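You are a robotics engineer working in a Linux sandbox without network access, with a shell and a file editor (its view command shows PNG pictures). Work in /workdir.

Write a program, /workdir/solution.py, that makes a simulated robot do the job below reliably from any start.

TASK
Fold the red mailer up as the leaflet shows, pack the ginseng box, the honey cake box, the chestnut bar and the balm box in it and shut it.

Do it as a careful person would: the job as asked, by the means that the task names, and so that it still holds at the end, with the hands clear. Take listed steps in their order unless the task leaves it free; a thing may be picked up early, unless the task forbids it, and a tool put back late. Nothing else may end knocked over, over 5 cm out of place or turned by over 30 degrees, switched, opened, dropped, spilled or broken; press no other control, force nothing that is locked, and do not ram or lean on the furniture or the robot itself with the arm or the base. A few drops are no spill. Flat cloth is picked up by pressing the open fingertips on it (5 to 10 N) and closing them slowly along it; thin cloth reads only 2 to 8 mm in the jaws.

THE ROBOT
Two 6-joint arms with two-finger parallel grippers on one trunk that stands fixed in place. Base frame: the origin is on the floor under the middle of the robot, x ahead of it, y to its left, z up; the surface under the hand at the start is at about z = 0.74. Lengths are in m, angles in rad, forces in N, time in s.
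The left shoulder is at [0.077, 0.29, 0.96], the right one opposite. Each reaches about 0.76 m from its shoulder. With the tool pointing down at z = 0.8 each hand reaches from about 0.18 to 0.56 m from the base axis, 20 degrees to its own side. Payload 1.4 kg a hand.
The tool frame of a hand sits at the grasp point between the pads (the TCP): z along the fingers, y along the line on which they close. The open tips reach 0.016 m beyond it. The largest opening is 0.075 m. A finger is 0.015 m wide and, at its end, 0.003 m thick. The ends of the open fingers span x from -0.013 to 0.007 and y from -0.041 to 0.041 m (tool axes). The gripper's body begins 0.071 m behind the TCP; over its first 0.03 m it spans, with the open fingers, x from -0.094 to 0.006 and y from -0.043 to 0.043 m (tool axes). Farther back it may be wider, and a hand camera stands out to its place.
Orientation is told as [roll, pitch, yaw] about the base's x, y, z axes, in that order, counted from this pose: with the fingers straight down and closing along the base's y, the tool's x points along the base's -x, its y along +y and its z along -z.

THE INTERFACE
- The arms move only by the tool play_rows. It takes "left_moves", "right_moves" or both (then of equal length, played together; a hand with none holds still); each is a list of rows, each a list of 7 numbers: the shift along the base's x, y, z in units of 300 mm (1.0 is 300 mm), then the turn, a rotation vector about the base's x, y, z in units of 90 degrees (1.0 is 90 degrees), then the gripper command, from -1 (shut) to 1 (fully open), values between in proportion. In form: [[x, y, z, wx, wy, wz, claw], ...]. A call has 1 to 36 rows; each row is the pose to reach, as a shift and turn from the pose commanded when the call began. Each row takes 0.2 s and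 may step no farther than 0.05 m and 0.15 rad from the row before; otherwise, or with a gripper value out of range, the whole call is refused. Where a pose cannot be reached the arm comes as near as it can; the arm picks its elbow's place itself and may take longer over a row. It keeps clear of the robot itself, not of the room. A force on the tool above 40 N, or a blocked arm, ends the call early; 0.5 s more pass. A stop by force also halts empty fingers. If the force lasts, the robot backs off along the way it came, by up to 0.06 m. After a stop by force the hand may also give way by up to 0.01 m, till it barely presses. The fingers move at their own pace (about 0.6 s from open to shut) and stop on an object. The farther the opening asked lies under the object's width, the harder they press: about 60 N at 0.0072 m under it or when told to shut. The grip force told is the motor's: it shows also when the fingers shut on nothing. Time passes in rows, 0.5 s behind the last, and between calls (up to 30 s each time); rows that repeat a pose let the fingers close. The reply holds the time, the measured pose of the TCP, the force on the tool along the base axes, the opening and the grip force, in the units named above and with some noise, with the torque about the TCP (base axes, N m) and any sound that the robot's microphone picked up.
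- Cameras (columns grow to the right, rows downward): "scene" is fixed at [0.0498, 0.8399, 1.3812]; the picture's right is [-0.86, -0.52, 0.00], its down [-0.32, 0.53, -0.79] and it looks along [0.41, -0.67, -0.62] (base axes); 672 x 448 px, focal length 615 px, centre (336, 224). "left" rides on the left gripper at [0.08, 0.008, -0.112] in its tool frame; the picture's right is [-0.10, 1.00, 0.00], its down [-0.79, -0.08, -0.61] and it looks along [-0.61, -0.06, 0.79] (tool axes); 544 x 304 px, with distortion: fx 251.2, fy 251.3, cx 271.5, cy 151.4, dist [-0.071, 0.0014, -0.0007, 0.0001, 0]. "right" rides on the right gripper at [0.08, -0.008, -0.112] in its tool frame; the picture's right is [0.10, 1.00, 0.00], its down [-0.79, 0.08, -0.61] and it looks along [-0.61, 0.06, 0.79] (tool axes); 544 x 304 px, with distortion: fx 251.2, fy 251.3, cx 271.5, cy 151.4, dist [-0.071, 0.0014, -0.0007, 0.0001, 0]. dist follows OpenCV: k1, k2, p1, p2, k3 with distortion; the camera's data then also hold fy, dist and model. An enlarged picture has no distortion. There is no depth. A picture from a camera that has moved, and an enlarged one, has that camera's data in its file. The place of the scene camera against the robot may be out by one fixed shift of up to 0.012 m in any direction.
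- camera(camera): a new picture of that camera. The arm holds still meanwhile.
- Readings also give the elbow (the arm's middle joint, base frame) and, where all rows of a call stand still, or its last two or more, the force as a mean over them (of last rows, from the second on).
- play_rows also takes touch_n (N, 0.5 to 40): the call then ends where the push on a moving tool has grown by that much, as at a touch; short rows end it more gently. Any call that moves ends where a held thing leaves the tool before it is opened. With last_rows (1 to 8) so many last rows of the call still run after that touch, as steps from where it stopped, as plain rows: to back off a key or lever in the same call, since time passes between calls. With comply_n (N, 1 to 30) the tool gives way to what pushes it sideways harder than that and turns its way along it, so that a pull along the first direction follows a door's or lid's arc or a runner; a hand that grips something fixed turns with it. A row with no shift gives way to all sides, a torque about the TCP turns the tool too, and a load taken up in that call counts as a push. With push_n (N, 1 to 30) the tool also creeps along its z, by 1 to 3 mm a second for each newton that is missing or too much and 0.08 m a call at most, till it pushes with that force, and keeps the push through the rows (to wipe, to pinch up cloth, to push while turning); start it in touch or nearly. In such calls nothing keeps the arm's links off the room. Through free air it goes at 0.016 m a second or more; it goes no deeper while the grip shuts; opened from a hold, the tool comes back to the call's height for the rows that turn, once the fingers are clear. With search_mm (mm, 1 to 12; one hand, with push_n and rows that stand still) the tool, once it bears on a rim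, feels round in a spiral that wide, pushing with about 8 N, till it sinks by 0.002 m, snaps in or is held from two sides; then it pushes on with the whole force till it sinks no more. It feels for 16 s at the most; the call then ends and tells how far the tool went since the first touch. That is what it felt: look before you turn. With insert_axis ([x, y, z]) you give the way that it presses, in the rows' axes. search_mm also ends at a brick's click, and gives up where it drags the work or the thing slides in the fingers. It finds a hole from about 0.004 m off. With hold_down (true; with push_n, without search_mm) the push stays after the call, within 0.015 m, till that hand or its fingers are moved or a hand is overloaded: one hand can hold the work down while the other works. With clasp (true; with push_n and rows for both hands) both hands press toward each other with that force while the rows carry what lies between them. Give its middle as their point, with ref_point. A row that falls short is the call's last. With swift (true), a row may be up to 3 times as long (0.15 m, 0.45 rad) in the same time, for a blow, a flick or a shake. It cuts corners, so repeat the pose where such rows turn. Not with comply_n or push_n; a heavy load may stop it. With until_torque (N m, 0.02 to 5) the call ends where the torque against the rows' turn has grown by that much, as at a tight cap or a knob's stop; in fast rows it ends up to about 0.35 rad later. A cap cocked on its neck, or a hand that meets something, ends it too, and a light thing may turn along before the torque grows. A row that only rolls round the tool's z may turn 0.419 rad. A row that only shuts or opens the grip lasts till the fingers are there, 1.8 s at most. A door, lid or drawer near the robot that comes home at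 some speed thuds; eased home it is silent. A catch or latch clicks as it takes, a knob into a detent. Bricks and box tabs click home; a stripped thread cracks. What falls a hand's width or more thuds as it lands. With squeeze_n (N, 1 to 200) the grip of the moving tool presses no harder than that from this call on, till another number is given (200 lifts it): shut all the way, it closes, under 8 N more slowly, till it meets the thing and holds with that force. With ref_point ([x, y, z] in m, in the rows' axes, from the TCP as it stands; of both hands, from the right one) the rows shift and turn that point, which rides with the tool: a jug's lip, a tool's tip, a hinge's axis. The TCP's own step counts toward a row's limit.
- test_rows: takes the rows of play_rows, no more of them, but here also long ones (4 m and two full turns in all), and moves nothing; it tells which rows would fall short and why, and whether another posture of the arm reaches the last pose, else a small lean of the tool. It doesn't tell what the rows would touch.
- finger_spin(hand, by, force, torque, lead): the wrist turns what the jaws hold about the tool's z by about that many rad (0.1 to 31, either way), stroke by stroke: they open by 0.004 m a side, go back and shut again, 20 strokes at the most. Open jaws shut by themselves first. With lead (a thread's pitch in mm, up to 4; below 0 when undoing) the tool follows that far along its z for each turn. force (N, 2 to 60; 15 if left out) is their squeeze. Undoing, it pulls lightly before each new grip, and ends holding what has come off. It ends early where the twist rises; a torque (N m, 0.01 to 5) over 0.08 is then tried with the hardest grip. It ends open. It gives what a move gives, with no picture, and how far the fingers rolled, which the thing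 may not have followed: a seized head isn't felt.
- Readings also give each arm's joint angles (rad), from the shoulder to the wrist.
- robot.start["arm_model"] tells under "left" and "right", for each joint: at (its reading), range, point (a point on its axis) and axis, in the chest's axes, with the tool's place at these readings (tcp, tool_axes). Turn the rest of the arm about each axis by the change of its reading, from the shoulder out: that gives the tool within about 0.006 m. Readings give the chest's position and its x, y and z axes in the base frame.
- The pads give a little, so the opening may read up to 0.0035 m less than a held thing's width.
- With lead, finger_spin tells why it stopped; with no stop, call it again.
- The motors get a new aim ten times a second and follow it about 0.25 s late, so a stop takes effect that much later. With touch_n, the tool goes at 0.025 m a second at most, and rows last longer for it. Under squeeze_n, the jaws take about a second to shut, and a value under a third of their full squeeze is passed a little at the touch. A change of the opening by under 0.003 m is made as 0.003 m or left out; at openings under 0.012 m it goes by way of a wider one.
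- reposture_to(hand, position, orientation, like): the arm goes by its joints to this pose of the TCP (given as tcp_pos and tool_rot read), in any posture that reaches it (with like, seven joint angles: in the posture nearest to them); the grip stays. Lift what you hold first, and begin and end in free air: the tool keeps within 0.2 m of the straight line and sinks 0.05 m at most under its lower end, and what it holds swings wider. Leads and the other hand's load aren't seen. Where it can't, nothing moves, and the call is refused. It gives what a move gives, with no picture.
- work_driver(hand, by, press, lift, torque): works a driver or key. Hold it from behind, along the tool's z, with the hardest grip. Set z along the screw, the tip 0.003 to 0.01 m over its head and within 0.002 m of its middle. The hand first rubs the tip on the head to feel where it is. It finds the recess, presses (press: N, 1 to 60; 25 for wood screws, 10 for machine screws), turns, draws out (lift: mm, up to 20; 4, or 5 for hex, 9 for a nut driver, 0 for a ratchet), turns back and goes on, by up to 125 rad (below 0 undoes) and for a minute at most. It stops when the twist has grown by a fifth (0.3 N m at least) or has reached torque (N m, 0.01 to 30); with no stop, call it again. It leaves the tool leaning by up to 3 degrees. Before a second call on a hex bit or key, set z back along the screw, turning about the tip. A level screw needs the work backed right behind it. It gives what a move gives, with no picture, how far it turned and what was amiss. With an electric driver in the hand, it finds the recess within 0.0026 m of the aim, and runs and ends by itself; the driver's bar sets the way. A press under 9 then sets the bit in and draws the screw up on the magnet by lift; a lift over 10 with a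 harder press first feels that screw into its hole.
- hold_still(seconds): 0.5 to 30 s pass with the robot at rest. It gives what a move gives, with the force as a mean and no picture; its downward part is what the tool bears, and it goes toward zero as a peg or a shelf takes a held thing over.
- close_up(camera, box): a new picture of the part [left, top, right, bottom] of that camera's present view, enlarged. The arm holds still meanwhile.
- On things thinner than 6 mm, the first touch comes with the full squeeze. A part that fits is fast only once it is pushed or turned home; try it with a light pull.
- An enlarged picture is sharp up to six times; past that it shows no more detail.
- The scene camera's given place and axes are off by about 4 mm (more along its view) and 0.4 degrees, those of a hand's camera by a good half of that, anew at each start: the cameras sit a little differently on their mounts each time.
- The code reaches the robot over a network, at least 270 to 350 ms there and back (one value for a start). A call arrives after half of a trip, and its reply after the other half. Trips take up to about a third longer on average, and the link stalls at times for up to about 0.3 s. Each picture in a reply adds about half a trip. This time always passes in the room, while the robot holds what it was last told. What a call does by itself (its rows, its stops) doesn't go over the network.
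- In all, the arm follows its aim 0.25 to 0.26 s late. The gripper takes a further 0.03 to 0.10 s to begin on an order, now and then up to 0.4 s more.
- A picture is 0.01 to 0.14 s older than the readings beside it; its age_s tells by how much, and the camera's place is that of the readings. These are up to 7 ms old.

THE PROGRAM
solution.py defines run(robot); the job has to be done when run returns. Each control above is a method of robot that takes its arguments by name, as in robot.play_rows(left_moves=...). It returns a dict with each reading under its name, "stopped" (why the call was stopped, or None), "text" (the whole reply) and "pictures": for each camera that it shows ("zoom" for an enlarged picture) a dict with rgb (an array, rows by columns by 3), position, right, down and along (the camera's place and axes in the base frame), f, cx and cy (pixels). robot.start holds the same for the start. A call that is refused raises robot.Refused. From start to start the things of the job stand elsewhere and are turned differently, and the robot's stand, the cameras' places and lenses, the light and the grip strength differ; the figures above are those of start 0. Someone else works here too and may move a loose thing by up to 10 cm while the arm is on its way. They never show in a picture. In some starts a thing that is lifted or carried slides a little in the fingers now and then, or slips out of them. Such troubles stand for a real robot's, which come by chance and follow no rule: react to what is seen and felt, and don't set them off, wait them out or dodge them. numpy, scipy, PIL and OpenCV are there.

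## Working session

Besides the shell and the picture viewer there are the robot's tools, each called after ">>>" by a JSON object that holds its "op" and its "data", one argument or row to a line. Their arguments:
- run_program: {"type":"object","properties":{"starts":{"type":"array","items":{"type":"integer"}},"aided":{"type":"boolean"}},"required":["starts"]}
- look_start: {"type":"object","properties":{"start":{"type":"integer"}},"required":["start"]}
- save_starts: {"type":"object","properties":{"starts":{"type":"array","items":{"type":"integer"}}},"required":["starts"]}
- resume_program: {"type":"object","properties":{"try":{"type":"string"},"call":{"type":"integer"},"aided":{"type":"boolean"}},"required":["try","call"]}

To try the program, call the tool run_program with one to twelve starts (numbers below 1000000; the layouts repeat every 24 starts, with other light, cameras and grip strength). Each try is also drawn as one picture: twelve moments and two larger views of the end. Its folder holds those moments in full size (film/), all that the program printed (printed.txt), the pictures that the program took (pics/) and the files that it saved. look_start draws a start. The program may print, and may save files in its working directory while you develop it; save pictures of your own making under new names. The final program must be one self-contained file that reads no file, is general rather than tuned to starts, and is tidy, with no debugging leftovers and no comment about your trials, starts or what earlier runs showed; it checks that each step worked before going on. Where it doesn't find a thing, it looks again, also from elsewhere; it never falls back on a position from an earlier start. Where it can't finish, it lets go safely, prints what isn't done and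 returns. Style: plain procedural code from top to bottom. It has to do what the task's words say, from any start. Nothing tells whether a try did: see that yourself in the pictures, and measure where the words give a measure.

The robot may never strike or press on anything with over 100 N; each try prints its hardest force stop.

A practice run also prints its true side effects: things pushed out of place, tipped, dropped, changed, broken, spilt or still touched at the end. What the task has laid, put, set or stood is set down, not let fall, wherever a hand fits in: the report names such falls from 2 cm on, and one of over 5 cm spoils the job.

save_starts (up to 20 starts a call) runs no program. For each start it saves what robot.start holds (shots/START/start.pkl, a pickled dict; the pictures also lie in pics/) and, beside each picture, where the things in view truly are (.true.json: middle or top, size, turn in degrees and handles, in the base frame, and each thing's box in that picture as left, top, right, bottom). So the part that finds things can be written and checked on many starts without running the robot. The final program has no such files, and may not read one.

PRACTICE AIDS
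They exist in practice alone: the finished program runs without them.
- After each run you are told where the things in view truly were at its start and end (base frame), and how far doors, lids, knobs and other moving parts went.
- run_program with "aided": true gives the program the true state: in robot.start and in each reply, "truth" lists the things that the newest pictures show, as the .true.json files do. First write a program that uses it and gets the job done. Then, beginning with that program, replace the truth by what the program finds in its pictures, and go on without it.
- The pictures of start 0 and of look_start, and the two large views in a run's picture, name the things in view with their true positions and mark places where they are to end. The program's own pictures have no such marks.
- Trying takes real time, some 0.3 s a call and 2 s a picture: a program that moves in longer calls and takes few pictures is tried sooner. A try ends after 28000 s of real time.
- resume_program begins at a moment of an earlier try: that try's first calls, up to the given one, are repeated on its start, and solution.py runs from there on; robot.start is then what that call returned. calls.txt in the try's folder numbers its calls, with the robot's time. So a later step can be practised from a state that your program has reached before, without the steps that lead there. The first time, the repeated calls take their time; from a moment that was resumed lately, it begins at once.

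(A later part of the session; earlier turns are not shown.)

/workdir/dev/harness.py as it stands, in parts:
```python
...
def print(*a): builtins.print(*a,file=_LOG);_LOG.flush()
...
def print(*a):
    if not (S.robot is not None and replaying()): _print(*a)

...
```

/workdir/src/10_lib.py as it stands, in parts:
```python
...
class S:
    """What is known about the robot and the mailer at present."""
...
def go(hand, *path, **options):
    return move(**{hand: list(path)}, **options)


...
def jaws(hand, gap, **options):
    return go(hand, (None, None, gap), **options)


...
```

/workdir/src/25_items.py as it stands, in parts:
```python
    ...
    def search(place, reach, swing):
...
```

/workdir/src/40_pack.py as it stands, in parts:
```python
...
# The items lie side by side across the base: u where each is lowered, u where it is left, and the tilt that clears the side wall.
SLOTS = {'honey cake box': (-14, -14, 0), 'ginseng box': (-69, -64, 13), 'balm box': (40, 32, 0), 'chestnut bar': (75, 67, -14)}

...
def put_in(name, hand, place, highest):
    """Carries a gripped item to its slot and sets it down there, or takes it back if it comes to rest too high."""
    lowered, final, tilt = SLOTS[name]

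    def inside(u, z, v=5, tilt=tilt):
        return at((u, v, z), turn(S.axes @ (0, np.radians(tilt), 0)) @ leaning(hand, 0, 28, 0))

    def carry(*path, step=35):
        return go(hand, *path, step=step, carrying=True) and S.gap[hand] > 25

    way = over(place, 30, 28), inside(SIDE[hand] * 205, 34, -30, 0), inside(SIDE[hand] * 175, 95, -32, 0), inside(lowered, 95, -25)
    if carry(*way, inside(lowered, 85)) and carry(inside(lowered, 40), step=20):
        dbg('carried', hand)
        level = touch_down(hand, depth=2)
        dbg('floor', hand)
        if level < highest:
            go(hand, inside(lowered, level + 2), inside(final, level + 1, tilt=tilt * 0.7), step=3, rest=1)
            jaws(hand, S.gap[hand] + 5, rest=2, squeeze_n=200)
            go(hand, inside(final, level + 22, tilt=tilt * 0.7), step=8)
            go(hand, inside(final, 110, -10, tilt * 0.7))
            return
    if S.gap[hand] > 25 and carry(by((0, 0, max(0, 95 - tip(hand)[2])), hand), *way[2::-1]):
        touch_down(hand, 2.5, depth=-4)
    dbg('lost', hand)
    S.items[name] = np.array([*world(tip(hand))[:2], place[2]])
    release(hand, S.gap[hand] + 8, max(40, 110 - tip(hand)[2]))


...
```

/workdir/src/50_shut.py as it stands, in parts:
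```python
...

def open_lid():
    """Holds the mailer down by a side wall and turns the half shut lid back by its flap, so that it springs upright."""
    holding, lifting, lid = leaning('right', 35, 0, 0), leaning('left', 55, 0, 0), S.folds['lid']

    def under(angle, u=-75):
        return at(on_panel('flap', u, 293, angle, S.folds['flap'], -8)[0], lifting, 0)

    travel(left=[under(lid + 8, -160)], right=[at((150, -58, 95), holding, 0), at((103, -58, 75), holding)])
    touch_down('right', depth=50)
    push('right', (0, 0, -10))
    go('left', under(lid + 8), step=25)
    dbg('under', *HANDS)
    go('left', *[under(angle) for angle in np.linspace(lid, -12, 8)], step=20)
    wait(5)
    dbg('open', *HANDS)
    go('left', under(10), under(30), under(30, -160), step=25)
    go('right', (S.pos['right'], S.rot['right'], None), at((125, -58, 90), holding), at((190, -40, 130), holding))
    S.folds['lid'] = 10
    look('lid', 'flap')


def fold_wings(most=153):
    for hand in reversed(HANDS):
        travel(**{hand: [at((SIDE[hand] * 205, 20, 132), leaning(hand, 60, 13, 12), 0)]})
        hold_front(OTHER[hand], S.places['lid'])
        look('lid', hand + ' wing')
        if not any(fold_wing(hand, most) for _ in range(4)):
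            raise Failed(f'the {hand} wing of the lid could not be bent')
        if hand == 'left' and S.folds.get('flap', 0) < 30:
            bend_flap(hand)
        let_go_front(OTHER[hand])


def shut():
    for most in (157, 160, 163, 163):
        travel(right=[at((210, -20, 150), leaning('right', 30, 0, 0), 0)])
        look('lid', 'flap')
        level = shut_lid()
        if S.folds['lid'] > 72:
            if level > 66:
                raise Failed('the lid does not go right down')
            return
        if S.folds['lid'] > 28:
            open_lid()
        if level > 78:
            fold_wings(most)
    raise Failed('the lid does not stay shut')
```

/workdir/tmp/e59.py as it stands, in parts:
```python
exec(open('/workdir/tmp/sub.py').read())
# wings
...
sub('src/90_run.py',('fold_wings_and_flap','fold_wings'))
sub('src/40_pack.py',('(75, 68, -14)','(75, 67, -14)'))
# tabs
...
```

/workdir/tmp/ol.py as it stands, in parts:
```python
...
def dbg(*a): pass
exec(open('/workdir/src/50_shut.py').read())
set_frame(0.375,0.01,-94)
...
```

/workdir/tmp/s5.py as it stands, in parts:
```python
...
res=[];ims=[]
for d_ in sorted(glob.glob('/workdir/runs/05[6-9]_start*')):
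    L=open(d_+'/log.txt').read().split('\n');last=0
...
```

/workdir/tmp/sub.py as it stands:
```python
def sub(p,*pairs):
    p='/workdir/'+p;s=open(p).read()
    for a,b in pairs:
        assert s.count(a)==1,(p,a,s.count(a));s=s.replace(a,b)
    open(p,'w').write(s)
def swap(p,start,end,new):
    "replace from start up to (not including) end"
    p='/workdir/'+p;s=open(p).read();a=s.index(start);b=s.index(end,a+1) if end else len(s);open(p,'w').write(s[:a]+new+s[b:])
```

```bash
cd /workdir; sed -i 's/05\[6-9\]_start/05[689]_start/' tmp/s5.py; time python3 tmp/s5.py; cat src/30_fold.py
```

```text
ginseng box 31 mean [ 0.9 -0.5 -0.2] std [0.8 1.  0.5] steps [0.42, 0.64, 0.96]
     056_start15/v344_left.pkl 0.91 [-5.8 -2.  -0.4] ([-65.0, 5.0, 12.0], '0')
     056_start16/v377_left.pkl 0.42 [  0.8 -16.    0.4] ([-65.0, 24.0, 12.0], '0')
honey cake box 31 mean [ 0.7 -0.2 -0.5] std [0.9 1.  0.6] steps [0.53, 0.78, 0.96]
chestnut bar 31 mean [-0.3 -0.6 -0.2] std [1.  0.9 0.5] steps [0.93, 1.1, 1.54]
balm box 32 mean [-0.7 -0.5 -0.2] std [0.8 1.  0.6] steps [0.1, 0.82, 0.93]
     056_start1/v395_right.pkl 0.1 [-139.4   39.8  -89.8] ([184.0, -36.0, 9.0], '0')
     059_start81/v405_right.pkl 0.61 [ 0.6  0.3 -5.8] ([35.0, -0.0, 21.0], '40')


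# ---------------------------------------------------------------- folding

def press_on(hand, spot, axes, newtons=20, approach=50):
    travel(**{hand: [at((*spot, approach), axes, 0), at((*spot, 16), axes)]})
    touch_down(hand)
    push(hand, (0, 0, -newtons))


def has_card(hand):
    return 1.5 < S.gap[hand] < 5


def front_edge(angle, along, axes, level, gap=0, ahead=0):
    """The aim with which the left hand bears, with some newtons along the card, on the front edge of the blank as it rises about its back crease."""
    across, radius = 1.4 * min(angle / 12, 1), 196 - ahead
    force = (0, along * cos(angle) + across * sin(angle), across * cos(angle) - along * sin(angle))
    return strained('left', at((-50, 63.5 - radius * cos(angle), level + radius * sin(angle)), axes, gap, -1), force)


def loosen_front(newtons, back):
    """Draws the held blank against the left fingertips, which lift its front edge by friction, so that it stays off the table."""
    level = touch_down('left', 2.5)
    go('left', by((0, 0, -7), 'left'))
    push('right', (0, 0, -9))
    go('right', by((0, -42, 0), 'right'), step=5, rest=1)
    push('right', (0, -4, -23))
    S.origin = world((0, tip('left')[1] + 132.5, 0))
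    dbg('held', *HANDS)

    def edge(angle, along, level=level, ahead=0):
        return front_edge(angle, along, leaning('left', 0, back - angle / 2, 90), level, 0, ahead)

    go('left', edge(0, newtons, level - 7), step=12)
    go('left', *[edge(angle, newtons) for angle in (2, 4, *range(7, 27, 3))], step=6, rest=10)
    dbg(f'lifted {newtons} {back}', 'left')
    go('left', edge(16, 7), edge(10, 7), edge(4, 5), edge(4, 0, ahead=-15), step=12)
    dbg('down', 'left')


def prise_up_front(newtons, back):
    """Holds the blank down, scoops its front edge up so that it bends at the back crease, and pinches that edge."""
    slope = first_in_reach('left', (24, 22, 20, 18), lambda slope: [at((-50, -143, 0), leaning('left', 0, slope, 90), 75, -1)])
    hook, hold, scoop = leaning('left', 0, back, 90), leaning('right', 32, -5, -72), leaning('left', 0, slope, 90)
    travel(left=[at((-50, -150, 70), hook, 0), at((-50, -143, 16), hook)], right=[at((30, 115, 70), hold, 0), at((30, 115, 16), hold)])
    touch_down('right')
    if world((-50, -138, 0))[0] > S.table[0]:
        loosen_front(newtons, back)
        go('left', at((-50, -146, 40), scoop, 45, -1), at((-50, -140, 14), scoop, 75, -1))
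        level = touch_down('left', 2.5, finger=-1)
        go('left', front_edge(0, 5, scoop, level + 1, 75), step=12, rest=1)
    else:
        push('right', (0, -4, -23))
        go('left', at((-50, -146, 40), scoop, 45, -1), *[at((-50, v, z), scoop, 75, -1) for v, z in ((-146, 14), (-146, -9), (-126, -9))], step=20)
        level = 0

    def edge(angle, along, ahead, gap=75):
        return front_edge(angle, along, leaning('left', max(0, angle - 50) / 2, min(24, slope + angle / 3), 90), level, gap, ahead)

    go('left', *[edge(angle, 5, 0) for angle in (1, 2, 4, 7, 10)], step=6)
    dbg('10', 'left')
    go('left', *[edge(angle, 3, 4 + angle / 5) for angle in (20, 30, 40, 50, 60, 70, 78, 85)], step=12)
    dbg('85', *HANDS)
    wait(10)
    go('left', *[edge(angle, 0, 22) for angle in (72, 60, 48)], step=20)
    go('left', edge(48, 0, 22, 35), edge(48, 0, 22, 0), step=8, rest=3)
    dbg('pinched', 'left')
    lift_off('right', height=60)
    return has_card('left')


def raise_front():
    """Stands the pinched front wall up and folds it on, so that it springs back upright."""
    u, upright, holding, (x, y, yaw) = -50, leaning('left', 6, 0, 90), leaning('right', 32, 0, 10), S.places['walls']
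    travel(right=[at((215, 110, 135), holding)])
    set_frame(x, S.origin[1], yaw)
    go('left', at((u, -55, 95), leaning('left', 3, 12, 90)), at((u, -66.5, 60), upright), step=15)
    set_frame(x, y, yaw)
    go('left', at((u, -66.5, 58), upright), step=15)
    dbg('upright', 'left')
    grip = touch_down('left', 4, depth=10)
    S.origin = world((tip('left') - (u, -66.5, 0)) * (1, 1, 0))
    travel(right=[at((140, 50, 90), holding)])
    press_on('right', (77, 18), holding)

    def arc(angle, gap, radius=47):
        point = (u, -66.5 - radius * cos(angle) - 1.5 * sin(angle), 1.5 + radius * sin(angle) - 1.5 * cos(angle))
        return at(point, upright, gap, -1)

    go('left', strained('left', arc(90, 12, grip), (0, 3, 0)), rest=1)
    dbg('opened', *HANDS)
    follow('left', [arc(92, 30), *[arc(angle, 55) for angle in (98, 106, 114, 122, 129, 135, 135)]], step=12)
    push('left', (0, 3, -13), rounds=3)
    wait(20)
    dbg('flat', *HANDS)
    lift_off('left', height=12)
    go('left', at((u, -70, 52), upright, 55, -1), at((u, -66.5, 52), upright), at((u, -66.5, 100), upright), step=20)
    aside = leaning('left', 20, 0, -55)
    travel(left=[at((-165, -20, 100), aside, 0)])
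    S.folds.update(front=82, back=35, lid=0)
    look('front', 'back')
    press_on('left', (-163, -20), aside, approach=100)
    lift_off('right', height=60)


def raise_back():
    """Turns the lid over like a page, so that the back wall springs back upright."""
    back = first_in_reach('right', (0, 3, 6, 9), lambda back: [at((u, v, 40), leaning('right', 56, back, 0)) for u, v in ((200, 192), (78, 204))])

    def page(angle, radius, u=78, out=50, behind=8):
        point = (u, 66.5 + radius * cos(angle) + behind * sin(angle), radius * sin(angle) - behind * cos(angle))
        return at(point, leaning('right', out, back * ramp(angle, 85, 40), 0), 0)

    travel(right=[at((200, 90, 110), page(0, 0, out=56)[1], 0), page(15, 130, 200, 56)])
    go('right', page(13, 130, out=56), step=25)
    dbg('under', *HANDS)
    go('right', page(25, 148, out=56), page(40, 160, out=56), page(55, 160, out=56), page(70, 150, out=54), page(85, 135),
       page(100, 125), page(116, 115), page(128, 105), step=20)
    dbg('pass2', 'right')
    follow('right', [page(132, 88), page(135, 72), page(137, 62), page(137, 62)], step=20)
    push('right', (0, -3, -11), rounds=3)
    wait(20)
    dbg('pressed', *HANDS)
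    lift_off('right', height=12)
    go('right', *[page(angle, 100, 85) for angle in (125, 110, 95, 78)], page(72, 115, 190), at((200, 0, 160), page(0, 0)[1]), step=25)
    S.folds.update(back=82)
    look('front', 'back')


def raise_walls():
    for newtons, back in ((8, -1), (9, -2), (7, 0), (9.5, 1), (8, -3), (7, -2), (9, 0), (8, 1), (8, -1)):
        if prise_up_front(newtons, back):
            break
        go('left', by((0, -40, 20), 'left', 40))
        match(high_pictures(HIGH_LOOKS[:1]) + [picture('scene')], ())
    else:
        raise Failed('the front edge of the blank could not be lifted')
    raise_front()
    if S.folds['front'] < 60:
        raise Failed('the front wall does not stay up')
    for _ in range(3):
        raise_back()
        if S.folds['back'] > 70:
            lift_off('left', height=100)
            return
    raise Failed('the back wall does not stay up')


def front_grip(hand, z, gap=None):
    return at((SIDE[hand] * 62, -68, z), leaning(hand, 21, 0, 90), gap)


def pinch_front(hand, place=None):
    """Takes the front wall between the fingers, and slides the mailer by it to a place if one is given."""
    for _ in range(3):
        travel(**{hand: [front_grip(hand, 115, 50)]})
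        if go(hand, front_grip(hand, 42), step=25) and jaws(hand, 0, rest=1, squeeze_n=200) and has_card(hand):
            break
        let_go_front(hand)
        look('front', 'back')
    else:
        raise Failed('the front wall could not be gripped')
    if place is not None and np.abs((frame() - place) / (0.005, 0.005, 2)).max() > 1:
        set_frame(*place)
        go(hand, front_grip(hand, 44), step=15, swing=0.08, rest=1)


def hold_front(hand, place=None):
    pinch_front(hand, place)
    touch_down(hand, 4, depth=20)
    push(hand, (0, 0, -14))


def let_go_front(hand):
    go(hand, (S.pos[hand], S.rot[hand], None), (None, None, 30), rest=1)
    go(hand, by((0, 0, 75), hand))


def tuck_ears(hand):
    """Sweeps both ears on one side round with a fingertip, so far that they spring back square to their walls."""
    side, holder = SIDE[hand], OTHER[hand]
    # For each angle of the back (1) and the front (-1) ear, how the hand leans so that only the fingertip touches it.
    leans = {1: {-30: (58, 20, 35), 0: (62, -2, 20), 30: (63, -4, 20), 55: (59, 18, 20), 80: (58, 30, 24), 95: (47, 28, 68),
                 110: (39, 26, 98), 160: (40, 32, 92)},
             -1: {-40: (18, 4, -70), 0: (18, 12, -70), 35: (22, 8, -70), 70: (25, 3, -70), 130: (25, -4, -70), 160: (25, -12, -70)}}

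    def sweep(end, angle, radius=46, z=21, behind=7):
        point = (side * (105 + radius * cos(angle) + behind * sin(angle)), end * (67.5 - radius * sin(angle) + behind * cos(angle)), z)
        lean = [np.interp(angle, list(leans[end]), values) for values in zip(*leans[end].values())]
        return at(point, leaning(hand, *lean), 0)

    travel(**{hand: [at((side * 205, 0, 110), sweep(1, 35)[1], 0)]})
    press_on(holder, (-side * 55, -5), leaning(holder, 23, 12, 90), approach=110)
    look('front', 'back')
    low = sweep(1, -30)[1]
    go(hand, at((side * 210, 60, 70), low), at((side * 195, 106, 30), low), at((side * 152, 107, 22), low), step=30)
    for end in (1, -1):
        go(hand, *[sweep(end, angle) for angle in (0, 15, 30, 43, 55, 68, 80, 95, 110, 122)], step=10)
        dbg('120', hand)
        follow(hand, [sweep(end, angle) for angle in (140, 155, 158)], step=10)
        wait(8)
        dbg('ear', hand)
        go(hand, *[sweep(end, angle) for angle in (135, 110, 95, 80, 62)], step=20)
        if end == 1:
            go(hand, sweep(1, 55, z=80), sweep(-1, 30, z=95), sweep(-1, -40, z=85), sweep(-1, -40), step=30)
    go(hand, by((0, 0, 80), hand))
    lift_off(holder, height=110)
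    S.folds.update({hand + ' front ear': 90, hand + ' back ear': 88, 'front': 77})
    look('front', 'back', hand + ' front ear', hand + ' back ear')


def fold_ears():
    pinch_front('left', S.places['ears'])
    let_go_front('left')
    for hand in HANDS:
        for _ in range(2):
            tuck_ears(hand)
            if min(S.folds[hand + ' front ear'], S.folds[hand + ' back ear']) > 55:
                break
        else:
            raise Failed(f'the {hand} ears do not stay in')


def raised(hand, angle, radius=110, behind=6):
    """The waypoint from which a fingertip props a side panel at an angle."""
    point = (SIDE[hand] * (108.3 + radius * cos(angle) + behind * sin(angle)), min(-15, angle - 45), radius * sin(angle) - behind * cos(angle))
    return at(point, leaning(hand, 50 - angle / 4, 10 + angle / 6, 0), 0)


def crease_side(hand):
    """Tilts the mailer by its front wall, slips a fingertip under one side panel and bends the panel, so that it stays off the table."""
    side, holder, scoop = SIDE[hand], OTHER[hand], leaning(hand, 50, 10, 0)
    for height in (98, 108):
        travel(**{hand: [at((side * 262, -45, 110), scoop, 0)]})
        pinch_front(holder, S.places['sides'])
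        go(holder, front_grip(holder, height), step=15)
        go(hand, at((side * 262, -45, 16), scoop), at((side * 222, -45, 11), scoop), step=25)
        dbg('under', *HANDS)
        go(holder, front_grip(holder, 48), step=15)
        touch_down(holder, 4, depth=20)
        push(holder, (0, 0, -14))
        go(hand, *[raised(hand, angle) for angle in (15, 30, 45, 60, 75, 88)], step=15)
        dbg('raised', *HANDS)
        go(hand, raised(hand, 60), raised(hand, 30, 120), raised(hand, 25, 160), raised(hand, 50, 170), step=30)
        let_go_front(holder)
        S.folds.update({hand + ' outer': 38, hand + ' top': 2, hand + ' inner': 2, 'front': 83})
        look('back', hand + ' outer')
        if S.folds[hand + ' outer'] > 25:
            return
    raise Failed(f'the {hand} side wall could not be lifted')


def lid_at(z):
    """The v of the upright lid at a height."""
    return 67 + 63 / tan(S.folds['back']) + (z - 64) / tan(S.folds['back'] + S.folds['lid'])


def right_back_wall(hand):
    """Nudges the lid forward by its wing, till the back ears stand on the base."""
    side, axes = SIDE[hand], leaning(hand, 50, 20, 0)
    for forward in (69, 65, 60):
        behind = max(lid_at(130) + 28, 115)
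        go(hand, *[at((side * u, v, 130), axes, 0) for u, v in ((205, 40), (185, behind), (138, behind))])
        go(hand, at((side * 138, forward, 130), axes), step=12, rest=8)
        go(hand, at((side * 138, 105, 130), axes), step=10)
        go(hand, at((side * 190, 105, 130), axes), at((side * 225, 20, 130), axes))
        look('back')
        if S.folds['back'] > 81:
            return
    raise Failed('the back wall does not stand upright')


def clear_wing(hand):
    """Bends a wing of the lid a little backward, out of the way of the side panel."""
    side, axes = SIDE[hand], leaning(hand, 50, 25, 0)
    go(hand, at((side * 205, 15, 135), axes, 0), at((side * 138, 20, 135), axes))
    go(hand, at((side * 138, 95, 135), axes), step=12, rest=8)
    dbg('wing back', hand)
    go(hand, at((side * 138, 30, 135), axes), at((side * 225, 15, 135), axes), step=30)


def stand_side(hand):
    """Props a side panel upright, past the wing of the lid."""
    for _ in range(3):
        go(hand, raised(hand, 22, 160), raised(hand, 22))
        go(hand, *[raised(hand, angle) for angle in (45, 60, 72, 80)], step=20, rest=1)
        dbg('raised', *HANDS)
        if abs(lag(hand)[0]) < 9:
            return go(hand, raised(hand, 88))
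        go(hand, raised(hand, 60), raised(hand, 30, 120), raised(hand, 25, 160), raised(hand, 50, 170), step=30)
        clear_wing(hand)
    raise Failed(f'the {hand} side panel does not get past the lid')


def roll_side(hand):
    """Rolls the inner half of a propped side panel over the ears, and squeezes it against the outer half."""
    side = SIDE[hand]

    def rolled(angle, out, gap=75, radius=46, behind=6):
        point = (side * (108.3 - radius * sin(angle) + behind * cos(angle)), min(22, angle / 2 - 12), 64.5 + radius * cos(angle) + behind * sin(angle))
        return at(point, leaning(hand, out, min(50, 25 + angle * 0.4), 0), gap, side)

    def astride(inner, gap, z):
        return at((side * (inner + gap / 2), 22, z), leaning(hand, 0, 50, 0), gap)

    go(hand, rolled(3, 24, 0), *[rolled(3, 22, gap) for gap in (15, 30, 45, 60, 75)], step=12)
    go(hand, *[rolled(angle, 22 - angle / 4) for angle in (12, 30, 50, 68, 82)], step=12)
    dbg('rolled', hand)
    go(hand, astride(62, 75, 60), astride(64, 75, 46), step=6, rest=1)
    go(hand, astride(66, 60, 44), astride(68, 46, 40), astride(74, 39, 32), astride(80, 33, 24), step=4, rest=1)
    dbg('deep', hand)
    for z in (21, 19, 19, 22, 17):
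        go(hand, astride(90, 21, z), astride(97, 14, z), rest=1)
        go(hand, astride(105, 0, z), rest=6, squeeze_n=200)
        dbg('shut', hand)
        if S.gap[hand] < 11:
            return
    raise Failed(f'the {hand} inner wall does not go round')


def press_tabs(hand, clicks):
    """Bears on a rolled wall with the palm while the jaws move its tabs to and fro over their slots, till more clicks are heard."""
    jaws(hand, 13, rest=2)
    go(hand, by((0, 0, -22), hand), step=3, touch_n=6)
    touching = S.pos[hand], S.rot[hand], None
    for squeeze, down in ((20, 13), (35, 7), (12, 13), (60, 6), (25, 13), (15, 7), (30, 14), (10, 6), (45, 12), (20, 8)):
        go(hand, strained(hand, touching, (0, 0, -down), PALM), step=10, rest=1)
        dbg('pressed', hand)
        if S.clicks > clicks:
            break
        for newtons in (squeeze, 9, 5):
            jaws(hand, 0, rest=3, squeeze_n=newtons)
        dbg('eased', hand)
        jaws(hand, 12.5, rest=2, squeeze_n=200)
    go(hand, strained(hand, touching, (0, 0, -16), PALM), step=10, rest=1)
    dbg('home', *HANDS)
    lift_off(hand, height=8)
    jaws(hand, 34, rest=1)
    go(hand, by((0, -5, 75), hand), step=25)


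def fold_sides():
    for hand in reversed(HANDS):
        crease_side(hand)
    for hand, make_way in zip(HANDS, (right_back_wall, clear_wing)):
        travel(**{hand: [at((SIDE[hand] * 225, 0, 135), leaning(hand, 50, 12, 0), 0)]})
        hold_front(OTHER[hand])
        make_way(hand)
        stand_side(hand)
        clicks = S.clicks
        roll_side(hand)
        press_tabs(hand, clicks)
        let_go_front(OTHER[hand])
        S.folds.update({hand + ' outer': 90, hand + ' top': 90, hand + ' inner': 90, 'front': 88, 'back': 88})
        look('back', hand + ' outer')
        if S.clicks == clicks or S.folds[hand + ' outer'] < 78:
            raise Failed(f'the {hand} side wall did not lock')
real	0m58.829s
user	0m53.383s
sys	0m5.257s
```

```bash
cd /workdir; python3 - <<'E'
import glob,re
import numpy as np
R={}
for d in sorted(glob.glob('runs/05[5-9]_start*/log.txt')):
    L=open(d).read().split('\n')
    it=[i for i,l in enumerate(L) if l.startswith('   items')]
    if not it: continue
    l=L[it[-1]]
    M=[x for x in L[it[-1]:] if '|M' in x]
    m=re.search(r'\|M\[([^]]*)\]',M[0])[1].split() if M else [0,0]
    print(d[5:16],l[8:].replace('.',''),m[:2],L[-2][:30])
E
grep -h -A3 "^plan inside" runs/059_start81/log.txt | head -40; cat tmp/sub.py
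```

```text
055_start22  hone[-36   9  12] y3 t0 gins[-93   5  12] y4 t0 balm[35 -8 12] y6 t0 ches[62  3 20] y4 t90 [0, 0] Stopped: the chestnut bar was 
056_start1/  hone[-18  10  12] y-2 t0 gins[-65   5  12] y1 t0 balm[27  5 12] y-0 t0 ches[70  3 11] y-0 t0 ['1.', '0.'] Stopped: the lid does not stay
056_start10  hone[-21   8  12] y-1 t0 gins[-67   6  12] y-1 t0 balm[22  7 12] y-2 t0 ches[66  5 11] y-0 t0 ['-1.', '1.'] The mailer is folded, packed a
056_start12  hone[-18  10  12] y-1 t0 gins[-65   4  12] y1 t0 balm[25  9 12] y-1 t0 ches[69  6 11] y-1 t0 ['1.', '-1.'] Stopped: the lid does not stay
056_start15  hone[-18   4  12] y-0 t0 gins[-64   5  12] y-0 t0 balm[27  4 12] y-2 t0 ches[70  3 11] y-0 t0 ['-1.', '0.'] Stopped: the lid does not stay
056_start16  hone[-19  10  12] y1 t0 gins[-66  11  12] y1 t0 balm[26  5 12] y1 t0 ches[69  4 11] y1 t0 ['-1.', '-1.'] The mailer is folded, packed a
056_start19  hone[-21   4  12] y-1 t0 gins[-67   2  12] y-1 t0 balm[22  4 12] y-1 t0 ches[66  5 11] y-0 t0 ['0.', '0.'] The mailer is folded, packed a
056_start5/  hone[-17   3  12] y-3 t0 gins[-65  -5  12] y1 t0 balm[29  5 12] y-1 t0 ches[73  6 11] y1 t0 ['0.', '0.'] Stopped: the lid does not stay
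056_start7/  hone[-17   7  12] y-0 t0 gins[-66 -11  12] y1 t0 balm[27  9 12] y2 t0 ches[70  5 11] y1 t0 ['0.', '1.'] The mailer is folded, packed a
056_start8/  hone[-18   6  12] y-1 t0 gins[-64   2  12] y-1 t0 balm[25  3 12] y-1 t0 ches[70  2 11] y1 t0 ['1.', '-1.'] The mailer is folded, packed a
058_start1/  hone[-18   8  12] y-1 t0 gins[-64   2  12] y0 t0 balm[26  3 12] y-1 t0 ches[69  4 11] y0 t0 ['-0.', '0.'] The mailer is folded, packed a
058_start10  hone[-18   9  12] y-2 t0 gins[-64   3  12] y-1 t0 balm[27  4 12] y1 t0 ches[70  6 11] y0 t0 ['2.', '0.'] The mailer is folded, packed a
058_start12  hone[-17   9  12] y1 t0 gins[-63  12  12] y1 t0 balm[27  8 12] y0 t0 ches[69  4 11] y0 t0 ['1.', '-0.'] The mailer is folded, packed a
058_start15  hone[-18   6  12] y-2 t0 gins[-65   4  12] y0 t0 balm[27  2 12] y0 t0 ches[71  5 11] y0 t0 ['-0.', '1.'] The mailer is folded, packed a
058_start17  hone[-20   7  12] y-1 t0 gins[-65   3  12] y-1 t0 balm[26  3 12] y-1 t0 ches[72  5 11] y1 t0 ['-0.', '1.'] The mailer is folded, packed a
058_start18  hone[-17   8  12] y-1 t0 gins[-64   1  12] y-1 t0 balm[27  4 12] y-1 t0 ches[71  4 11] y0 t0 ['1.', '-1.'] The mailer is folded, packed a
058_start2/  hone[-21   6  12] y-2 t0 gins[-68   1  12] y-1 t0 balm[22  5 12] y-2 t0 ches[65  3 11] y0 t0 ['-0.', '-1.'] The mailer is folded, packed a
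058_start22  hone[-17   9  12] y-2 t0 gins[-64   1  12] y-0 t0 balm[26  9 12] y-2 t0 ches[70  6 11] y1 t0 ['1.', '-1.'] Stopped: the lid does not stay
058_start3/  hone[-18   7  12] y-2 t0 gins[-64   2  12] y-1 t0 balm[26  5 12] y-1 t0 ches[71  4 11] y-1 t0 ['-0.', '0.'] The mailer is folded, packed a
058_start5/  hone[-18   6  12] y-1 t0 gins[-65  -5  12] y0 t0 balm[25  5 12] y-1 t0 ches[70  2 11] y0 t0 ['2.', '1.'] The mailer is folded, packed a
059_start72  hone[-18   8  12] y-1 t0 gins[-64   5  12] y-1 t0 balm[25  7 12] y-1 t0 ches[69 10 11] y1 t0 ['-1.', '-1.'] The mailer is folded, packed a
059_start76  hone[-21   4  12] y-1 t0 gins[-68  11  12] y2 t0 balm[22  2 12] y-1 t0 ches[67  2 11] y1 t0 ['-3.', '-0.'] The mailer is folded, packed a
059_start79  hone[-20   4  12] y-1 t0 gins[-66 -12  12] y0 t0 balm[23  5 12] y-1 t0 ches[67  4 11] y0 t0 ['-0.', '0.'] Stopped: the lid does not go r
059_start80  hone[-18  20  12] y-1 t0 gins[-64   4  12] y0 t0 balm[25  4 12] y-1 t0 ches[69  3 11] y1 t0 ['1.', '0.'] The mailer is folded, packed a
059_start81  hone[-8  3 12] y2 t0 gins[-63   2  12] y0 t0 balm[27  1 23] y2 t61 ches[67  3 11] y1 t0 ['1.', '0.'] Stopped: the lid does not stay
059_start83  hone[-15   6  12] y1 t0 gins[-63   3  12] y-1 t0 balm[28  6 12] y1 t0 ches[72  3 11] y0 t0 ['-1.', '-0.'] The mailer is folded, packed a
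059_start85  hone[-20  11  12] y-1 t0 gins[-66   3  12] y-1 t0 balm[23  7 12] y-1 t0 ches[66  5 11] y1 t0 ['1.', '1.'] The mailer is folded, packed a
059_start88  hone[-20   5  12] y-1 t0 gins[-66  12  12] y-1 t0 balm[23  2 12] y-1 t0 ches[67  6 11] y0 t0 ['-0.', '0.'] The mailer is folded, packed a
059_start91  hone[-20   5  12] y-0 t0 gins[-67   4  12] y-0 t0 balm[24  8 12] y-2 t0 ches[68  1 11] y-0 t0 ['-0.', '0.'] Stopped: the lid does not stay
059_start92  hone[-18   5  12] y0 t0 gins[-67   6  12] y-1 t0 balm[26  5 12] y-1 t0 ches[66  5 11] y0 t0 ['-0.', '1.'] The mailer is folded, packed a
059_start93  hone[-16   8  12] y-0 t0 gins[-64  14  12] y2 t0 balm[28  4 12] y-2 t0 ches[71  5 11] y-0 t0 ['1.', '2.'] The mailer is folded, packed a
059_start95  hone[-19  10  12] y-2 t0 gins[-66   5  12] y-1 t0 balm[23  2 12] y-2 t0 ches[69  8 11] y0 t0 ['0.', '0.'] The mailer is folded, packed a
plan inside honey cake box 0.57 0.57 0.58 0.0 0.01
   items hone[-11.   2.  12.] y0 t0 gins[-364.  -80.    9.] y-52 t0 balm[326. 196.   9.] y49 t0 ches[373.  12.   8.] y20 t0
look 0.07 #353 t776 err [-0.5 -0.2 -0.2] lid=1/-0 left wing=-2/1 right wing=-4/-1 
sight #355 gins 0.57 0.34 at [293.7 351.3 128.4] err [ 0.5 -2.4 -0.7] z9 tilt0
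--
plan inside ginseng box 1.68 0.73 1.68 0.0 0.01
   items hone[-6.  4. 12.] y4 t0 gins[-64.   2.  12.] y0 t0 balm[325. 197.   9.] y49 t0 ches[372.  13.   8.] y20 t0
look 0.07 #372 t818 err [-0.3  0.  -0.2] lid=1/-0 left wing=-2/1 right wing=-4/-1 
sight #374 balm 0.83 0.57 at [ 583.  -334.7   49.8] err [-2.7  1.2 -0.3] z9 tilt0
--
plan inside balm box 0.97 0.78 2.08 0.97 0.0
   items hone[-5.  3. 12.] y4 t0 gins[-63.   2.  12.] y0 t0 balm[35. -0. 21.] y1 t40 ches[373.  12.   8.] y20 t0
look 0.08 #409 t900 err [ 0.1  1.  -0.1] lid=1/-0 left wing=-1/1 right wing=-3/-1 
sight #411 ches 0.64 0.43 at [ 395.3 -387.7  201. ] err [ 1.8  1.8 -0.1] z8 tilt0
--
plan inside chestnut bar 0.74 0.71 2.2 1.04 0.74
   items hone[-8.  3. 12.] y2 t0 gins[-63.   2.  12.] y0 t0 balm[27.  1. 23.] y2 t61 ches[67.  3. 11.] y1 t0
== pack_all t978 #443  lfe=90 liw=90 llw=1 low=90 lwt=89 rfe=90 riw=90 rlw=-1 row=90 rwt=90 |M[1. 0. 1.] 0
look 0.05 #454 t992 err [1.1 1.2 0.4] lid=-0/0 right wing=-2/-1 
def sub(p,*pairs):
    p='/workdir/'+p;s=open(p).read()
    for a,b in pairs:
        assert s.count(a)==1,(p,a,s.count(a));s=s.replace(a,b)
    open(p,'w').write(s)
def swap(p,start,end,new):
    "replace from start up to (not including) end"
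    p='/workdir/'+p;s=open(p).read();a=s.index(start);b=s.index(end,a+1) if end else len(s);open(p,'w').write(s[:a]+new+s[b:])
```

```bash
cd /workdir; cp -r src tmp/src_059b; python3 - <<'E'
exec(open('/workdir/tmp/sub.py').read())
sub('src/40_pack.py',("'balm box': (40, 32, 0)","'balm box': (52, 32, 0)"),
("""            go(hand, inside(lowered, level + 2), inside(final, level + 1, tilt=tilt * 0.7), step=3, rest=1)
            jaws(hand, S.gap[hand] + 5, rest=2, squeeze_n=200)
            go(hand, inside(final, level + 22, tilt=tilt * 0.7), step=8)
""","""            go(hand, inside(lowered, level + 2), inside(final, level + 1, 12, tilt * 0.7), step=3, rest=1)
            jaws(hand, S.gap[hand] + 5, rest=2, squeeze_n=200)
            go(hand, inside(final, level + 22, 12, tilt * 0.7), step=8)
"""),
('''"""Carries a gripped item to its slot and sets it down there, or takes it back if it comes to rest too high."""''',
 '''"""Sets a gripped item down in its slot, well clear of the tuck flap's way, or takes it back if it comes to rest too high."""'''))
swap('src/50_shut.py','def open_lid():','def fold_wings','')
sub('src/50_shut.py',("""        if S.folds['lid'] > 28:
            open_lid()
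""","""        if S.folds['lid'] > 28:
            break
"""),("(157, 160, 163, 163)","(157, 160, 163)"))
E
grep -n "def shut():" -A18 src/50_shut.py; for l in "1 5 14" "2 10 17"; do (N=30 ./b.sh dev/full.py $l) ; done; python3 tmp/smoke.py 2>&1 | tail -5; rm -f tmp/v[0-9]*_*.pkl tmp/state_*.pkl
```

```text
146:def shut():
147-    for most in (157, 160, 163):
148-        travel(right=[at((210, -20, 150), leaning('right', 30, 0, 0), 0)])
149-        look('lid', 'flap')
150-        level = shut_lid()
151-        if S.folds['lid'] > 72:
152-            if level > 66:
153-                raise Failed('the lid does not go right down')
154-            return
155-        if S.folds['lid'] > 28:
156-            break
157-        if level > 78:
158-            fold_wings(most)
159-    raise Failed('the lid does not stay shut')
layout 1
  time 856 cpu 24 [ 420.  -20. -102.] [ 378.  -20. -100.]
layout 5
  time 865 cpu 25 [ 420.  -20. -102.] [ 378.  -20. -100.]
layout 14
  time 876 cpu 25 [ 420.  -20. -102.] [ 378.  -20. -100.]
layout 2
  10: slab=6(l2)
  time 879 cpu 36 [ 400.  -20. -102.] [ 378.  -20. -100.]
layout 10
  10: slab=6(l2)
  time 884 cpu 41 [ 400.  -45. -102.] [ 378.  -20. -100.]
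layout 17
  gripped: lreach=7
  time 897 cpu 27 [ 439.  -20. -102.] [ 378.  -20. -100.]
cal 4
look 7
inside 0
search 3
step 0
```

```bash
cd /workdir; grep -n "pressed\|down #\|eased\|deeper\|under #\|open #\|^look\|Stopped" runs/059_start91/log.txt | tail -32 | cut -c1-260
```

```text
137:look 0.03 #489 t1089 err [-0.9  1.1  0.2] lid=59/56 flap=33/38 
138:under #493 l[-76 -85 105] lag[ 1 0 -1] F[-0.5 1.1 0.8] r[105 -58 64] lag[ 9  3 -10] F[-0 -1.1 10.3] fw=91 llw=89 low=90 lwt=89 l=56 rlw=88 row=90 rwt=90 tf=38 |M[0. 1. 1.] -0
139:open #495 l[-77 75 217] lag[2 0 3] F[ 0.7 -0.9 0.2] r[105 -57 64] lag[ 9  3 -10] F[ 0.1 -0.5 10.2] fw=91 llw=89 low=90 lwt=89 l=-3 rlw=86 row=90 rwt=91 tf=34 |M[ 7. 13.  1.] -6
140:look 0.05 #500 t1120 err [-1.4  0.9 -0.5] lid=25/24 flap=37/37 
141:look 0.05 #504 t1129 err [ 0.6 -1.  -0.7] lid=26/24 flap=34/37 
156:deeper #521 l[ 26 -48 80] lag[-1 -1 -1] F[-0.6 -1  1.2] o52.8 r[39 74 39] lag[-1 -2 3] F[-0.5 0.4 -0.5] bw=91 fw=91 llw=89 lwt=89 l=83 riw=88 rlw=89 row=90 rwt=91 tf=41 |M[-0.  0.  1.] -0
157:eased #522 l[ 26 -56 77] lag[-1 -4 -2] F[-0.8 -1.2 1.7] o75.0 r[40 77 38] lag[-1 0 2] F[-0.1 0.4 0.7] bw=91 fw=91 llw=89 lwt=89 l=80 riw=88 rlw=89 row=90 rwt=91 tf=42 |M[-0.  0.  1.] -0
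158:down #523 l[ 26 -57 65] lag[-1 -4 -5] F[-1 -2.7 11.1] o74.8 bw=91 fw=91 llw=89 lwt=89 l=87 riw=88 rlw=89 row=90 rwt=91 tf=40 |M[-0.  0.  1.] -0
159:pressed #526 l[ 24 -57 63] lag[-11 -12 -9] F[ 0.4 -3.7 13.1] o74.8 bw=91 fw=91 llw=89 lwt=89 l=87 riw=88 rlw=89 row=90 rwt=91 tf=37 |M[-0.  0.  1.] -0
160:look 0.04 #533 t1197 err [-0.5  0.7  0.2] lid=59/56 flap=33/39 
161:under #537 l[-76 -86 103] lag[ 1 1 -0] F[ 0.6 -0.2 -0.2] r[104 -59 64] lag[ 10  1 -10] F[ 0.7 -1.1 9.3] fw=91 llw=89 low=90 lwt=89 l=56 rlw=89 row=90 rwt=91 tf=39 |M[-0.  0.  1.] -0
162:open #539 l[-77 73 217] lag[2 2 3] F[-0.5 -2.2 -0.7] r[104 -59 64] lag[ 10  1 -10] F[ 0.5 -0.2 10.3] fw=91 llw=89 low=90 lwt=89 l=-4 rlw=86 row=90 rwt=92 tf=34 |M[ 5. 12.  1.] -5
163:look 0.06 #544 t1228 err [-1.6  1.   0. ] lid=24/23 flap=37/36 
164:look 0.08 #548 t1237 err [ 0.7 -1.2 -0. ] lid=25/23 flap=34/36 
179:deeper #565 l[ 27 -47 81] lag[-2 -2 -2] F[-0.8 -0.8 0.6] o52.4 r[38 74 40] lag[-0 -3 2] F[-0.3 0.3 0.1] bw=91 fw=91 llw=89 lwt=89 l=83 riw=87 rlw=89 row=90 rwt=92 tf=40 |M[-0. -0.  1.] 0
180:eased #566 l[ 26 -56 77] lag[-0 -5 -2] F[ 0.1 -1.4 1.4] o75.0 r[39 77 40] lag[-0 -0 -1] F[-0.1 -0.4 -0.5] bw=91 fw=91 llw=89 lwt=89 l=80 riw=87 rlw=89 row=90 rwt=92 tf=41 |M[-0. -0.  1.] 0
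181:down #567 l[ 28 -58 64] lag[-2 -2 -4] F[-1.4 -3.1 11.3] o74.8 bw=91 fw=91 llw=89 lwt=89 l=87 riw=87 rlw=89 row=90 rwt=92 tf=38 |M[-0. -0.  1.] 0
182:pressed #571 l[ 24 -60 63] lag[-12 -20 -9] F[0.1 0.8 9.7] o75.0 bw=91 fw=91 llw=89 lwt=89 l=87 riw=87 rlw=89 row=90 rwt=92 tf=36 |M[-0. -0.  1.] 0
183:look 0.03 #578 t1304 err [-1.3  0.   0. ] lid=59/56 flap=34/39 
184:under #582 l[-75 -86 102] lag[-0 1 2] F[ 0  1.3 -0.5] r[104 -57 64] lag[ 11  0 -10] F[ 1.8 -0.5 10.7] fw=91 llw=89 low=90 lwt=89 l=56 rlw=89 row=90 rwt=92 tf=39 |M[-1.  1.  1.] -0
188:open #586 l[-76 31 210] lag[1 1 6] F[-0.3 -1.1 -1.3] r[104 -58 64] lag[ 11  1 -11] F[1.3 0.6 9.1] fw=91 llw=89 low=90 lwt=89 l=3 rlw=86 row=90 rwt=92 tf=34 |M[-1.  3.  4.] -1 tilt2
189:look 0.08 #591 t1336 err [-1.   1.2 -0.1] lid=27/27 flap=38/38 
190:look 0.07 #595 t1344 err [ 0.3 -0.1 -0.2] lid=27/27 flap=37/38 
205:deeper #612 l[ 29 -48 79] lag[-4 -1 1] F[ 0.1 -0.7 1 ] o52.2 r[39 74 41] lag[-1 -3 1] F[ 0 -0.1 0.2] bw=91 fw=91 llw=89 lwt=89 l=84 riw=87 rlw=89 row=90 rwt=92 tf=41 |M[ 1. -3.  1.] 0
206:eased #613 l[ 29 -56 76] lag[-4 -5 0] F[-1.4 -1.2 1.2] o74.8 r[40 78 41] lag[-1 -1 0] F[ 0.2 -0.9 0.6] bw=91 fw=91 llw=89 lwt=89 l=80 riw=87 rlw=89 row=90 rwt=92 tf=41 |M[ 1. -3.  1.] 0
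207:down #614 l[ 30 -57 65] lag[-4 -3 -4] F[-2.3 -3.7 10.5] o74.4 bw=91 fw=91 llw=89 lwt=89 l=87 riw=87 rlw=89 row=90 rwt=92 tf=39 |M[ 1. -3.  1.] 0
208:pressed #620 l[ 26 -60 62] lag[-16 -28 -12] F[ 0  0 13.3] o74.8 bw=91 fw=91 llw=89 lwt=89 l=87 riw=87 rlw=89 row=90 rwt=92 tf=37 |M[ 1. -3.  1.] 0
209:look 0.02 #627 t1415 err [-1.7 -0.1  0.1] lid=58/56 flap=39/39 
210:under #631 l[-75 -83 103] lag[0 0 1] F[-0.3 0.4 -0.2] r[104 -58 64] lag[ 12  1 -11] F[ 0.5 -0.5 8.3] fw=91 llw=89 low=90 lwt=89 l=56 riw=87 rlw=88 row=90 rwt=92 tf=39 |M[-2.  1.  1.] -0
213:open #634 l[-76  5 201] lag[1 1 4] F[-1.7 -0.1 -1.4] r[104 -58 64] lag[ 12  1 -11] F[ 2.4 -1.2 9.9] fw=91 llw=89 low=90 lwt=89 l=12 riw=87 rlw=86 row=90 rwt=93 tf=35 |M[-2.  2.  5.] -0 tilt2
216:look 0.07 #640 t1445 err [ 0.4  0.5 -0.4] lid=29/28 flap=37/36 
217:Stopped: the lid does not stay shut. Not done: shutting the lid
```

```bash
cd /workdir; sed -n 112,159p runs/059_start91/log.txt | sed -E 's/ (bw|fw|llw|low|lwt|riw|rlw|row|rwt|lfe|rfe|liw|lbe|rbe)=-?[0-9]+//g' | cut -c1-200; cat dev/force.py
```

```text
90 #435 l[-104  34 124] lag[ 4 -3 2] F[-3.6 2.7 -0.2] |M[-2. -2.  2.] 1
122 #436 l[-82 40 124] lag[7 2 6] F[-2.8 1.1 -0.1] |M[0. 0. 1.] -1
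held #440 l[-62 53 118] lag[3 4 5] F[-0.4 -1.9 0 ] l=-4 |M[-0.  1.  1.] -1
look 0.07 #445 t979 err [-0.8  2.5  0.9] lid=-1/-4 
pinched #448 l[-58 74 218] lag[-0 1 -0] F[-0.2 0.1 0.9] o2.4 g29 T-0.02 tf=1 |M[2. 1. 1.] -1
bent #449 l[-57 50 200] lag[-1 1 -1] F[-1.7 -2.1 2.2] o2.4 g28 T0.06 tf=78 |M[2. 1. 1.] -1
let go #452 l[-59 59 212] lag[ 1 -1 -1] F[-0.4 -0.6 -0.3] o40.4 tf=45 |M[2. 1. 1.] -1
look 0.13 #456 t1013 err [ 0.1 -1.1  0.5] lid=-0/-1 flap=46/45 
== fold_wings t1022 #458  tf=45 |M[-1. -0.  1.] -0
look 0.07 #462 t1026 err [0.1 0.3 0.1] lid=-0/-1 flap=44/45 
(10, 54, 99) #465 l[ 29 53 225] lag[-1 -5 -3] F[-0.6 1  0.2] o74.8 r[38 74 41] lag[-0 0 1] F[ 0.2 0.2 -0.8] l=10 tf=47 |M[ 0. -0.  2.] -0
(10, 54, 99) #466 l[ 29 49 225] lag[-1 -6 -5] F[1.2 1.4 1.5] o74.8 r[38 74 41] lag[-0 0 1] F[-0.2 1.1 -0.9] l=11 tf=47 |M[ 0. -0.  2.] -0
(21, 66, 99) #467 l[ 29 20 198] lag[-1 -4 -3] F[-1.4 -0  1.9] o74.8 r[38 74 41] lag[-0 0 1] F[ 0.1 0.1 -1.2] l=24 tf=59 |M[ 0. -0.  1.] -0
(31, 78, 20) #468 l[ 30 -8 175] lag[-2 -3 -3] F[-1  0.3 2.1] o57.6 r[38 74 41] lag[-0 0 1] F[ 0.4 -0.8 -0.3] l=34 tf=62 |M[ 0. -0.  1.] -0
(38, 90, 8) #469 l[ 29 -24 160] lag[-1 -1 -2] F[0.3 0.1 2.7] o49.6 r[38 74 42] lag[-0 0 0] F[-0.2 0.6 -1 ] l=42 tf=60 |M[ 0. -0.  1.] -0
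(43, 102, 2) #470 l[ 29 -34 151] lag[-1 -1 -2] F[0.8 0.6 3.2] o44.8 r[38 74 42] lag[-0 0 0] F[1.1 0.6 0.6] l=47 tf=59 |M[0. 1. 1.] -0
(48, 112) #471 l[ 29 -43 143] lag[-1 0 -1] F[1.5 0.6 2.2] o41.6 r[38 74 42] lag[-0 0 0] F[-0.6 1.3 -0.3] l=52 tf=58 |M[0. 1. 1.] -0
(55, 116) #472 l[ 29 -51 128] lag[-1 1 -1] F[ 1 -1  2.1] o41.6 r[38 74 42] lag[-0 0 0] F[-0.1 0.8 -0.6] l=59 tf=58 |M[0. 1. 1.] -0
(62, 116) #473 l[ 29 -56 113] lag[-1 1 -1] F[-0.5 -0.5 2.7] o44.8 r[38 74 42] lag[-0 0 0] F[-0.9 -0.1 -0.6] l=66 tf=57 |M[0. 1. 1.] -0
(67, 114) #474 l[ 29 -58 101] lag[-1 3 0] F[-0.1 -1.2 2.6] o44.8 r[38 74 42] lag[-0 0 0] F[-0.1 0.5 -0.6] l=71 tf=57 |M[0. 1. 1.] -0
(71, 111) #475 l[ 28 -58 91] lag[-0 4 1] F[ 0.5 -2.3 2.4] o49.4 r[38 74 42] lag[-0 -0 0] F[ 1.6 0.6 -1 ] l=75 tf=56 |M[0. 1. 1.] -0
deeper #476 l[ 28 -64 89] lag[-3 -6 -4] F[0.6 0.5 1.6] o52.4 r[38 74 42] lag[-0 -0 0] F[0 1 0.2] l=75 tf=45 |M[0. 1. 1.] -0
eased #477 l[ 28 -74 84] lag[ -4 -10 -4] F[-0.2 0.4 1.3] o74.8 r[38 78 43] lag[ 0 -1 -2] F[ 0.4 -1.9 0.5] l=77 tf=45 |M[0. 1. 1.] -0
down #478 l[ 27 -77 65] lag[-3 -8 -5] F[-0.2 -1.2 8.4] o74.6 l=87 tf=39 |M[0. 1. 1.] -0
pressed #482 l[ 23 -78 62] lag[-19 -21 -12] F[1.1 1 9.1] o74.8 l=87 tf=36 |M[0. 1. 1.] -0
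look 0.03 #489 t1089 err [-0.9  1.1  0.2] lid=59/56 flap=33/38 
under #493 l[-76 -85 105] lag[ 1 0 -1] F[-0.5 1.1 0.8] r[105 -58 64] lag[ 9  3 -10] F[-0 -1.1 10.3] l=56 tf=38 |M[0. 1. 1.] -0
open #495 l[-77 75 217] lag[2 0 3] F[ 0.7 -0.9 0.2] r[105 -57 64] lag[ 9  3 -10] F[ 0.1 -0.5 10.2] l=-3 tf=34 |M[ 7. 13.  1.] -6
look 0.05 #500 t1120 err [-1.4  0.9 -0.5] lid=25/24 flap=37/37 
look 0.05 #504 t1129 err [ 0.6 -1.  -0.7] lid=26/24 flap=34/37 
(10, 54, 99) #507 l[ 29 49 223] lag[-1 -0 -0] F[-0.1 -0.6 -0.8] o75.0 r[39 73 40] lag[-1 1 2] F[ 0.4 0.8 -0.9] l=24 tf=37 |M[-1. -1.  1.] 1
(21, 66, 99) #508 l[ 28 23 201] lag[ 0 -3 -1] F[-0.9 -1.4 -0.7] o75.0 r[39 73 40] lag[-1 1 2] F[-1  1.2 -0.1] l=29 tf=38 |M[-1. -1.  1.] 1
(31, 78, 20) #509 l[ 29 -7 172] lag[-1 -1 -1] F[-0.4 0.1 0.6] o60.0 r[39 73 40] lag[-1 1 2] F[-0.3 1 -1 ] l=42 tf=42 |M[-1. -1.  1.] 1
(38, 90, 8) #510 l[ 29 -22 150] lag[-1 4 -1] F[0.1 0.6 2.3] o51.6 r[39 73 40] lag[-1 1 2] F[-0.5 -0.1 -1.5] l=51 tf=44 |M[-1.  0.  1.] 1
(38, 90, 8) #511 l[ 28 -21 149] lag[0 8 1] F[ 1 -1.1 3.6] o51.6 r[39 73 40] lag[-1 1 2] F[-0.2 0.6 0 ] l=52 tf=45 |M[-1.  0.  1.] 1
(43, 102, 2) #512 l[ 27 -27 135] lag[ 1 15 3] F[ 1.5 -2.3 4.1] o46.0 r[38 75 40] lag[-0 -1 2] F[-1.3 1.6 -0.1] l=60 tf=45 |M[-1.  1.  1.] 1
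(43, 102, 2) #513 l[ 27 -21 136] lag[ 1 16 3] F[-0.5 -4.2 2.9] o46.0 r[38 76 40] lag[-0 -2 2] F[-0.2 0.4 -0.4] l=60 tf=45 |M[-1.  2.  1.] 1
(48, 112) #514 l[ 30 -6 130] lag[-2 0 -1] F[1.5 0.8 1.2] o43.2 r[38 77 39] lag[-0 -3 3] F[-0.5 0.1 0.2] l=61 tf=45 |M[-1.  4.  1.] 1
(48, 112) #515 l[ 30 -14 129] lag[-2 -7 -4] F[-0.2 -0.2 0.2] o43.0 r[39 76 39] lag[-1 -2 3] F[-0.1 0.5 -0.1] l=62 tf=45 |M[-1.  3.  1.] 1
(48, 112) #516 l[ 29 -22 125] lag[-1 -6 -2] F[-0.3 2.7 0.9] o43.0 r[39 76 39] lag[-1 -2 3] F[-0.1 0.3 -0.4] l=66 tf=44 |M[-1.  3.  1.] -0
(55, 116) #517 l[ 29 -29 113] lag[-1 -3 -2] F[0.7 1.6 0.8] o39.8 r[39 76 39] lag[-1 -2 3] F[ 0.5 -0.2 0.4] l=72 tf=44 |M[-1.  3.  1.] -0
(62, 116) #518 l[ 29 -32 101] lag[-1 -1 -1] F[ 0.5 -0.5 1.2] o42.8 r[39 76 39] lag[-1 -2 3] F[ 0.3 -0.3 -0.9] l=79 tf=44 |M[-1.  3.  1.] -0
(67, 114) #519 l[ 29 -32 92] lag[-1 0 -1] F[ 0.7 -1.1 2 ] o45.8 r[39 76 39] lag[-1 -2 3] F[-0.5 0.5 -0.8] l=84 tf=44 |M[-1.  3.  1.] -0
(71, 111) #520 l[ 29 -32 85] lag[-1 0 -2] F[-1 -1.7 5.2] o49.6 r[39 76 39] lag[-1 -2 3] F[ 0.3 0.7 -0.3] l=87 tf=41 |M[-1.  3.  1.] -0
deeper #521 l[ 26 -48 80] lag[-1 -1 -1] F[-0.6 -1  1.2] o52.8 r[39 74 39] lag[-1 -2 3] F[-0.5 0.4 -0.5] l=83 tf=41 |M[-0.  0.  1.] -0
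eased #522 l[ 26 -56 77] lag[-1 -4 -2] F[-0.8 -1.2 1.7] o75.0 r[40 77 38] lag[-1 0 2] F[-0.1 0.4 0.7] l=80 tf=42 |M[-0.  0.  1.] -0
down #523 l[ 26 -57 65] lag[-1 -4 -5] F[-1 -2.7 11.1] o74.8 l=87 tf=40 |M[-0.  0.  1.] -0
pressed #526 l[ 24 -57 63] lag[-11 -12 -9] F[ 0.4 -3.7 13.1] o74.8 l=87 tf=37 |M[-0.  0.  1.] -0
# force the flap to stay outside at the first closing, in some layouts
_on_panel=on_panel;_shut_lid=shut_lid;S.forced=0
def on_panel(name,u,v,lid,flap,off=0): return _on_panel(name,u,v,lid,min(flap,72) if S.forced==1 else flap,off)
def shut_lid():
    S.forced+=1 if mocked() or S.layout in FORCE or S.forced else 0
    level=_shut_lid()
    if mocked():
        level=57
        if S.forced==1: S.folds.update(lid=55,flap=52)
        else: S.folds.update(lid=90,flap=90);S.forced=0
    return level
FORCE=(9,19)
_survey2=survey
def survey():
    _survey2()
    if not mocked(): S.layout=which()
```

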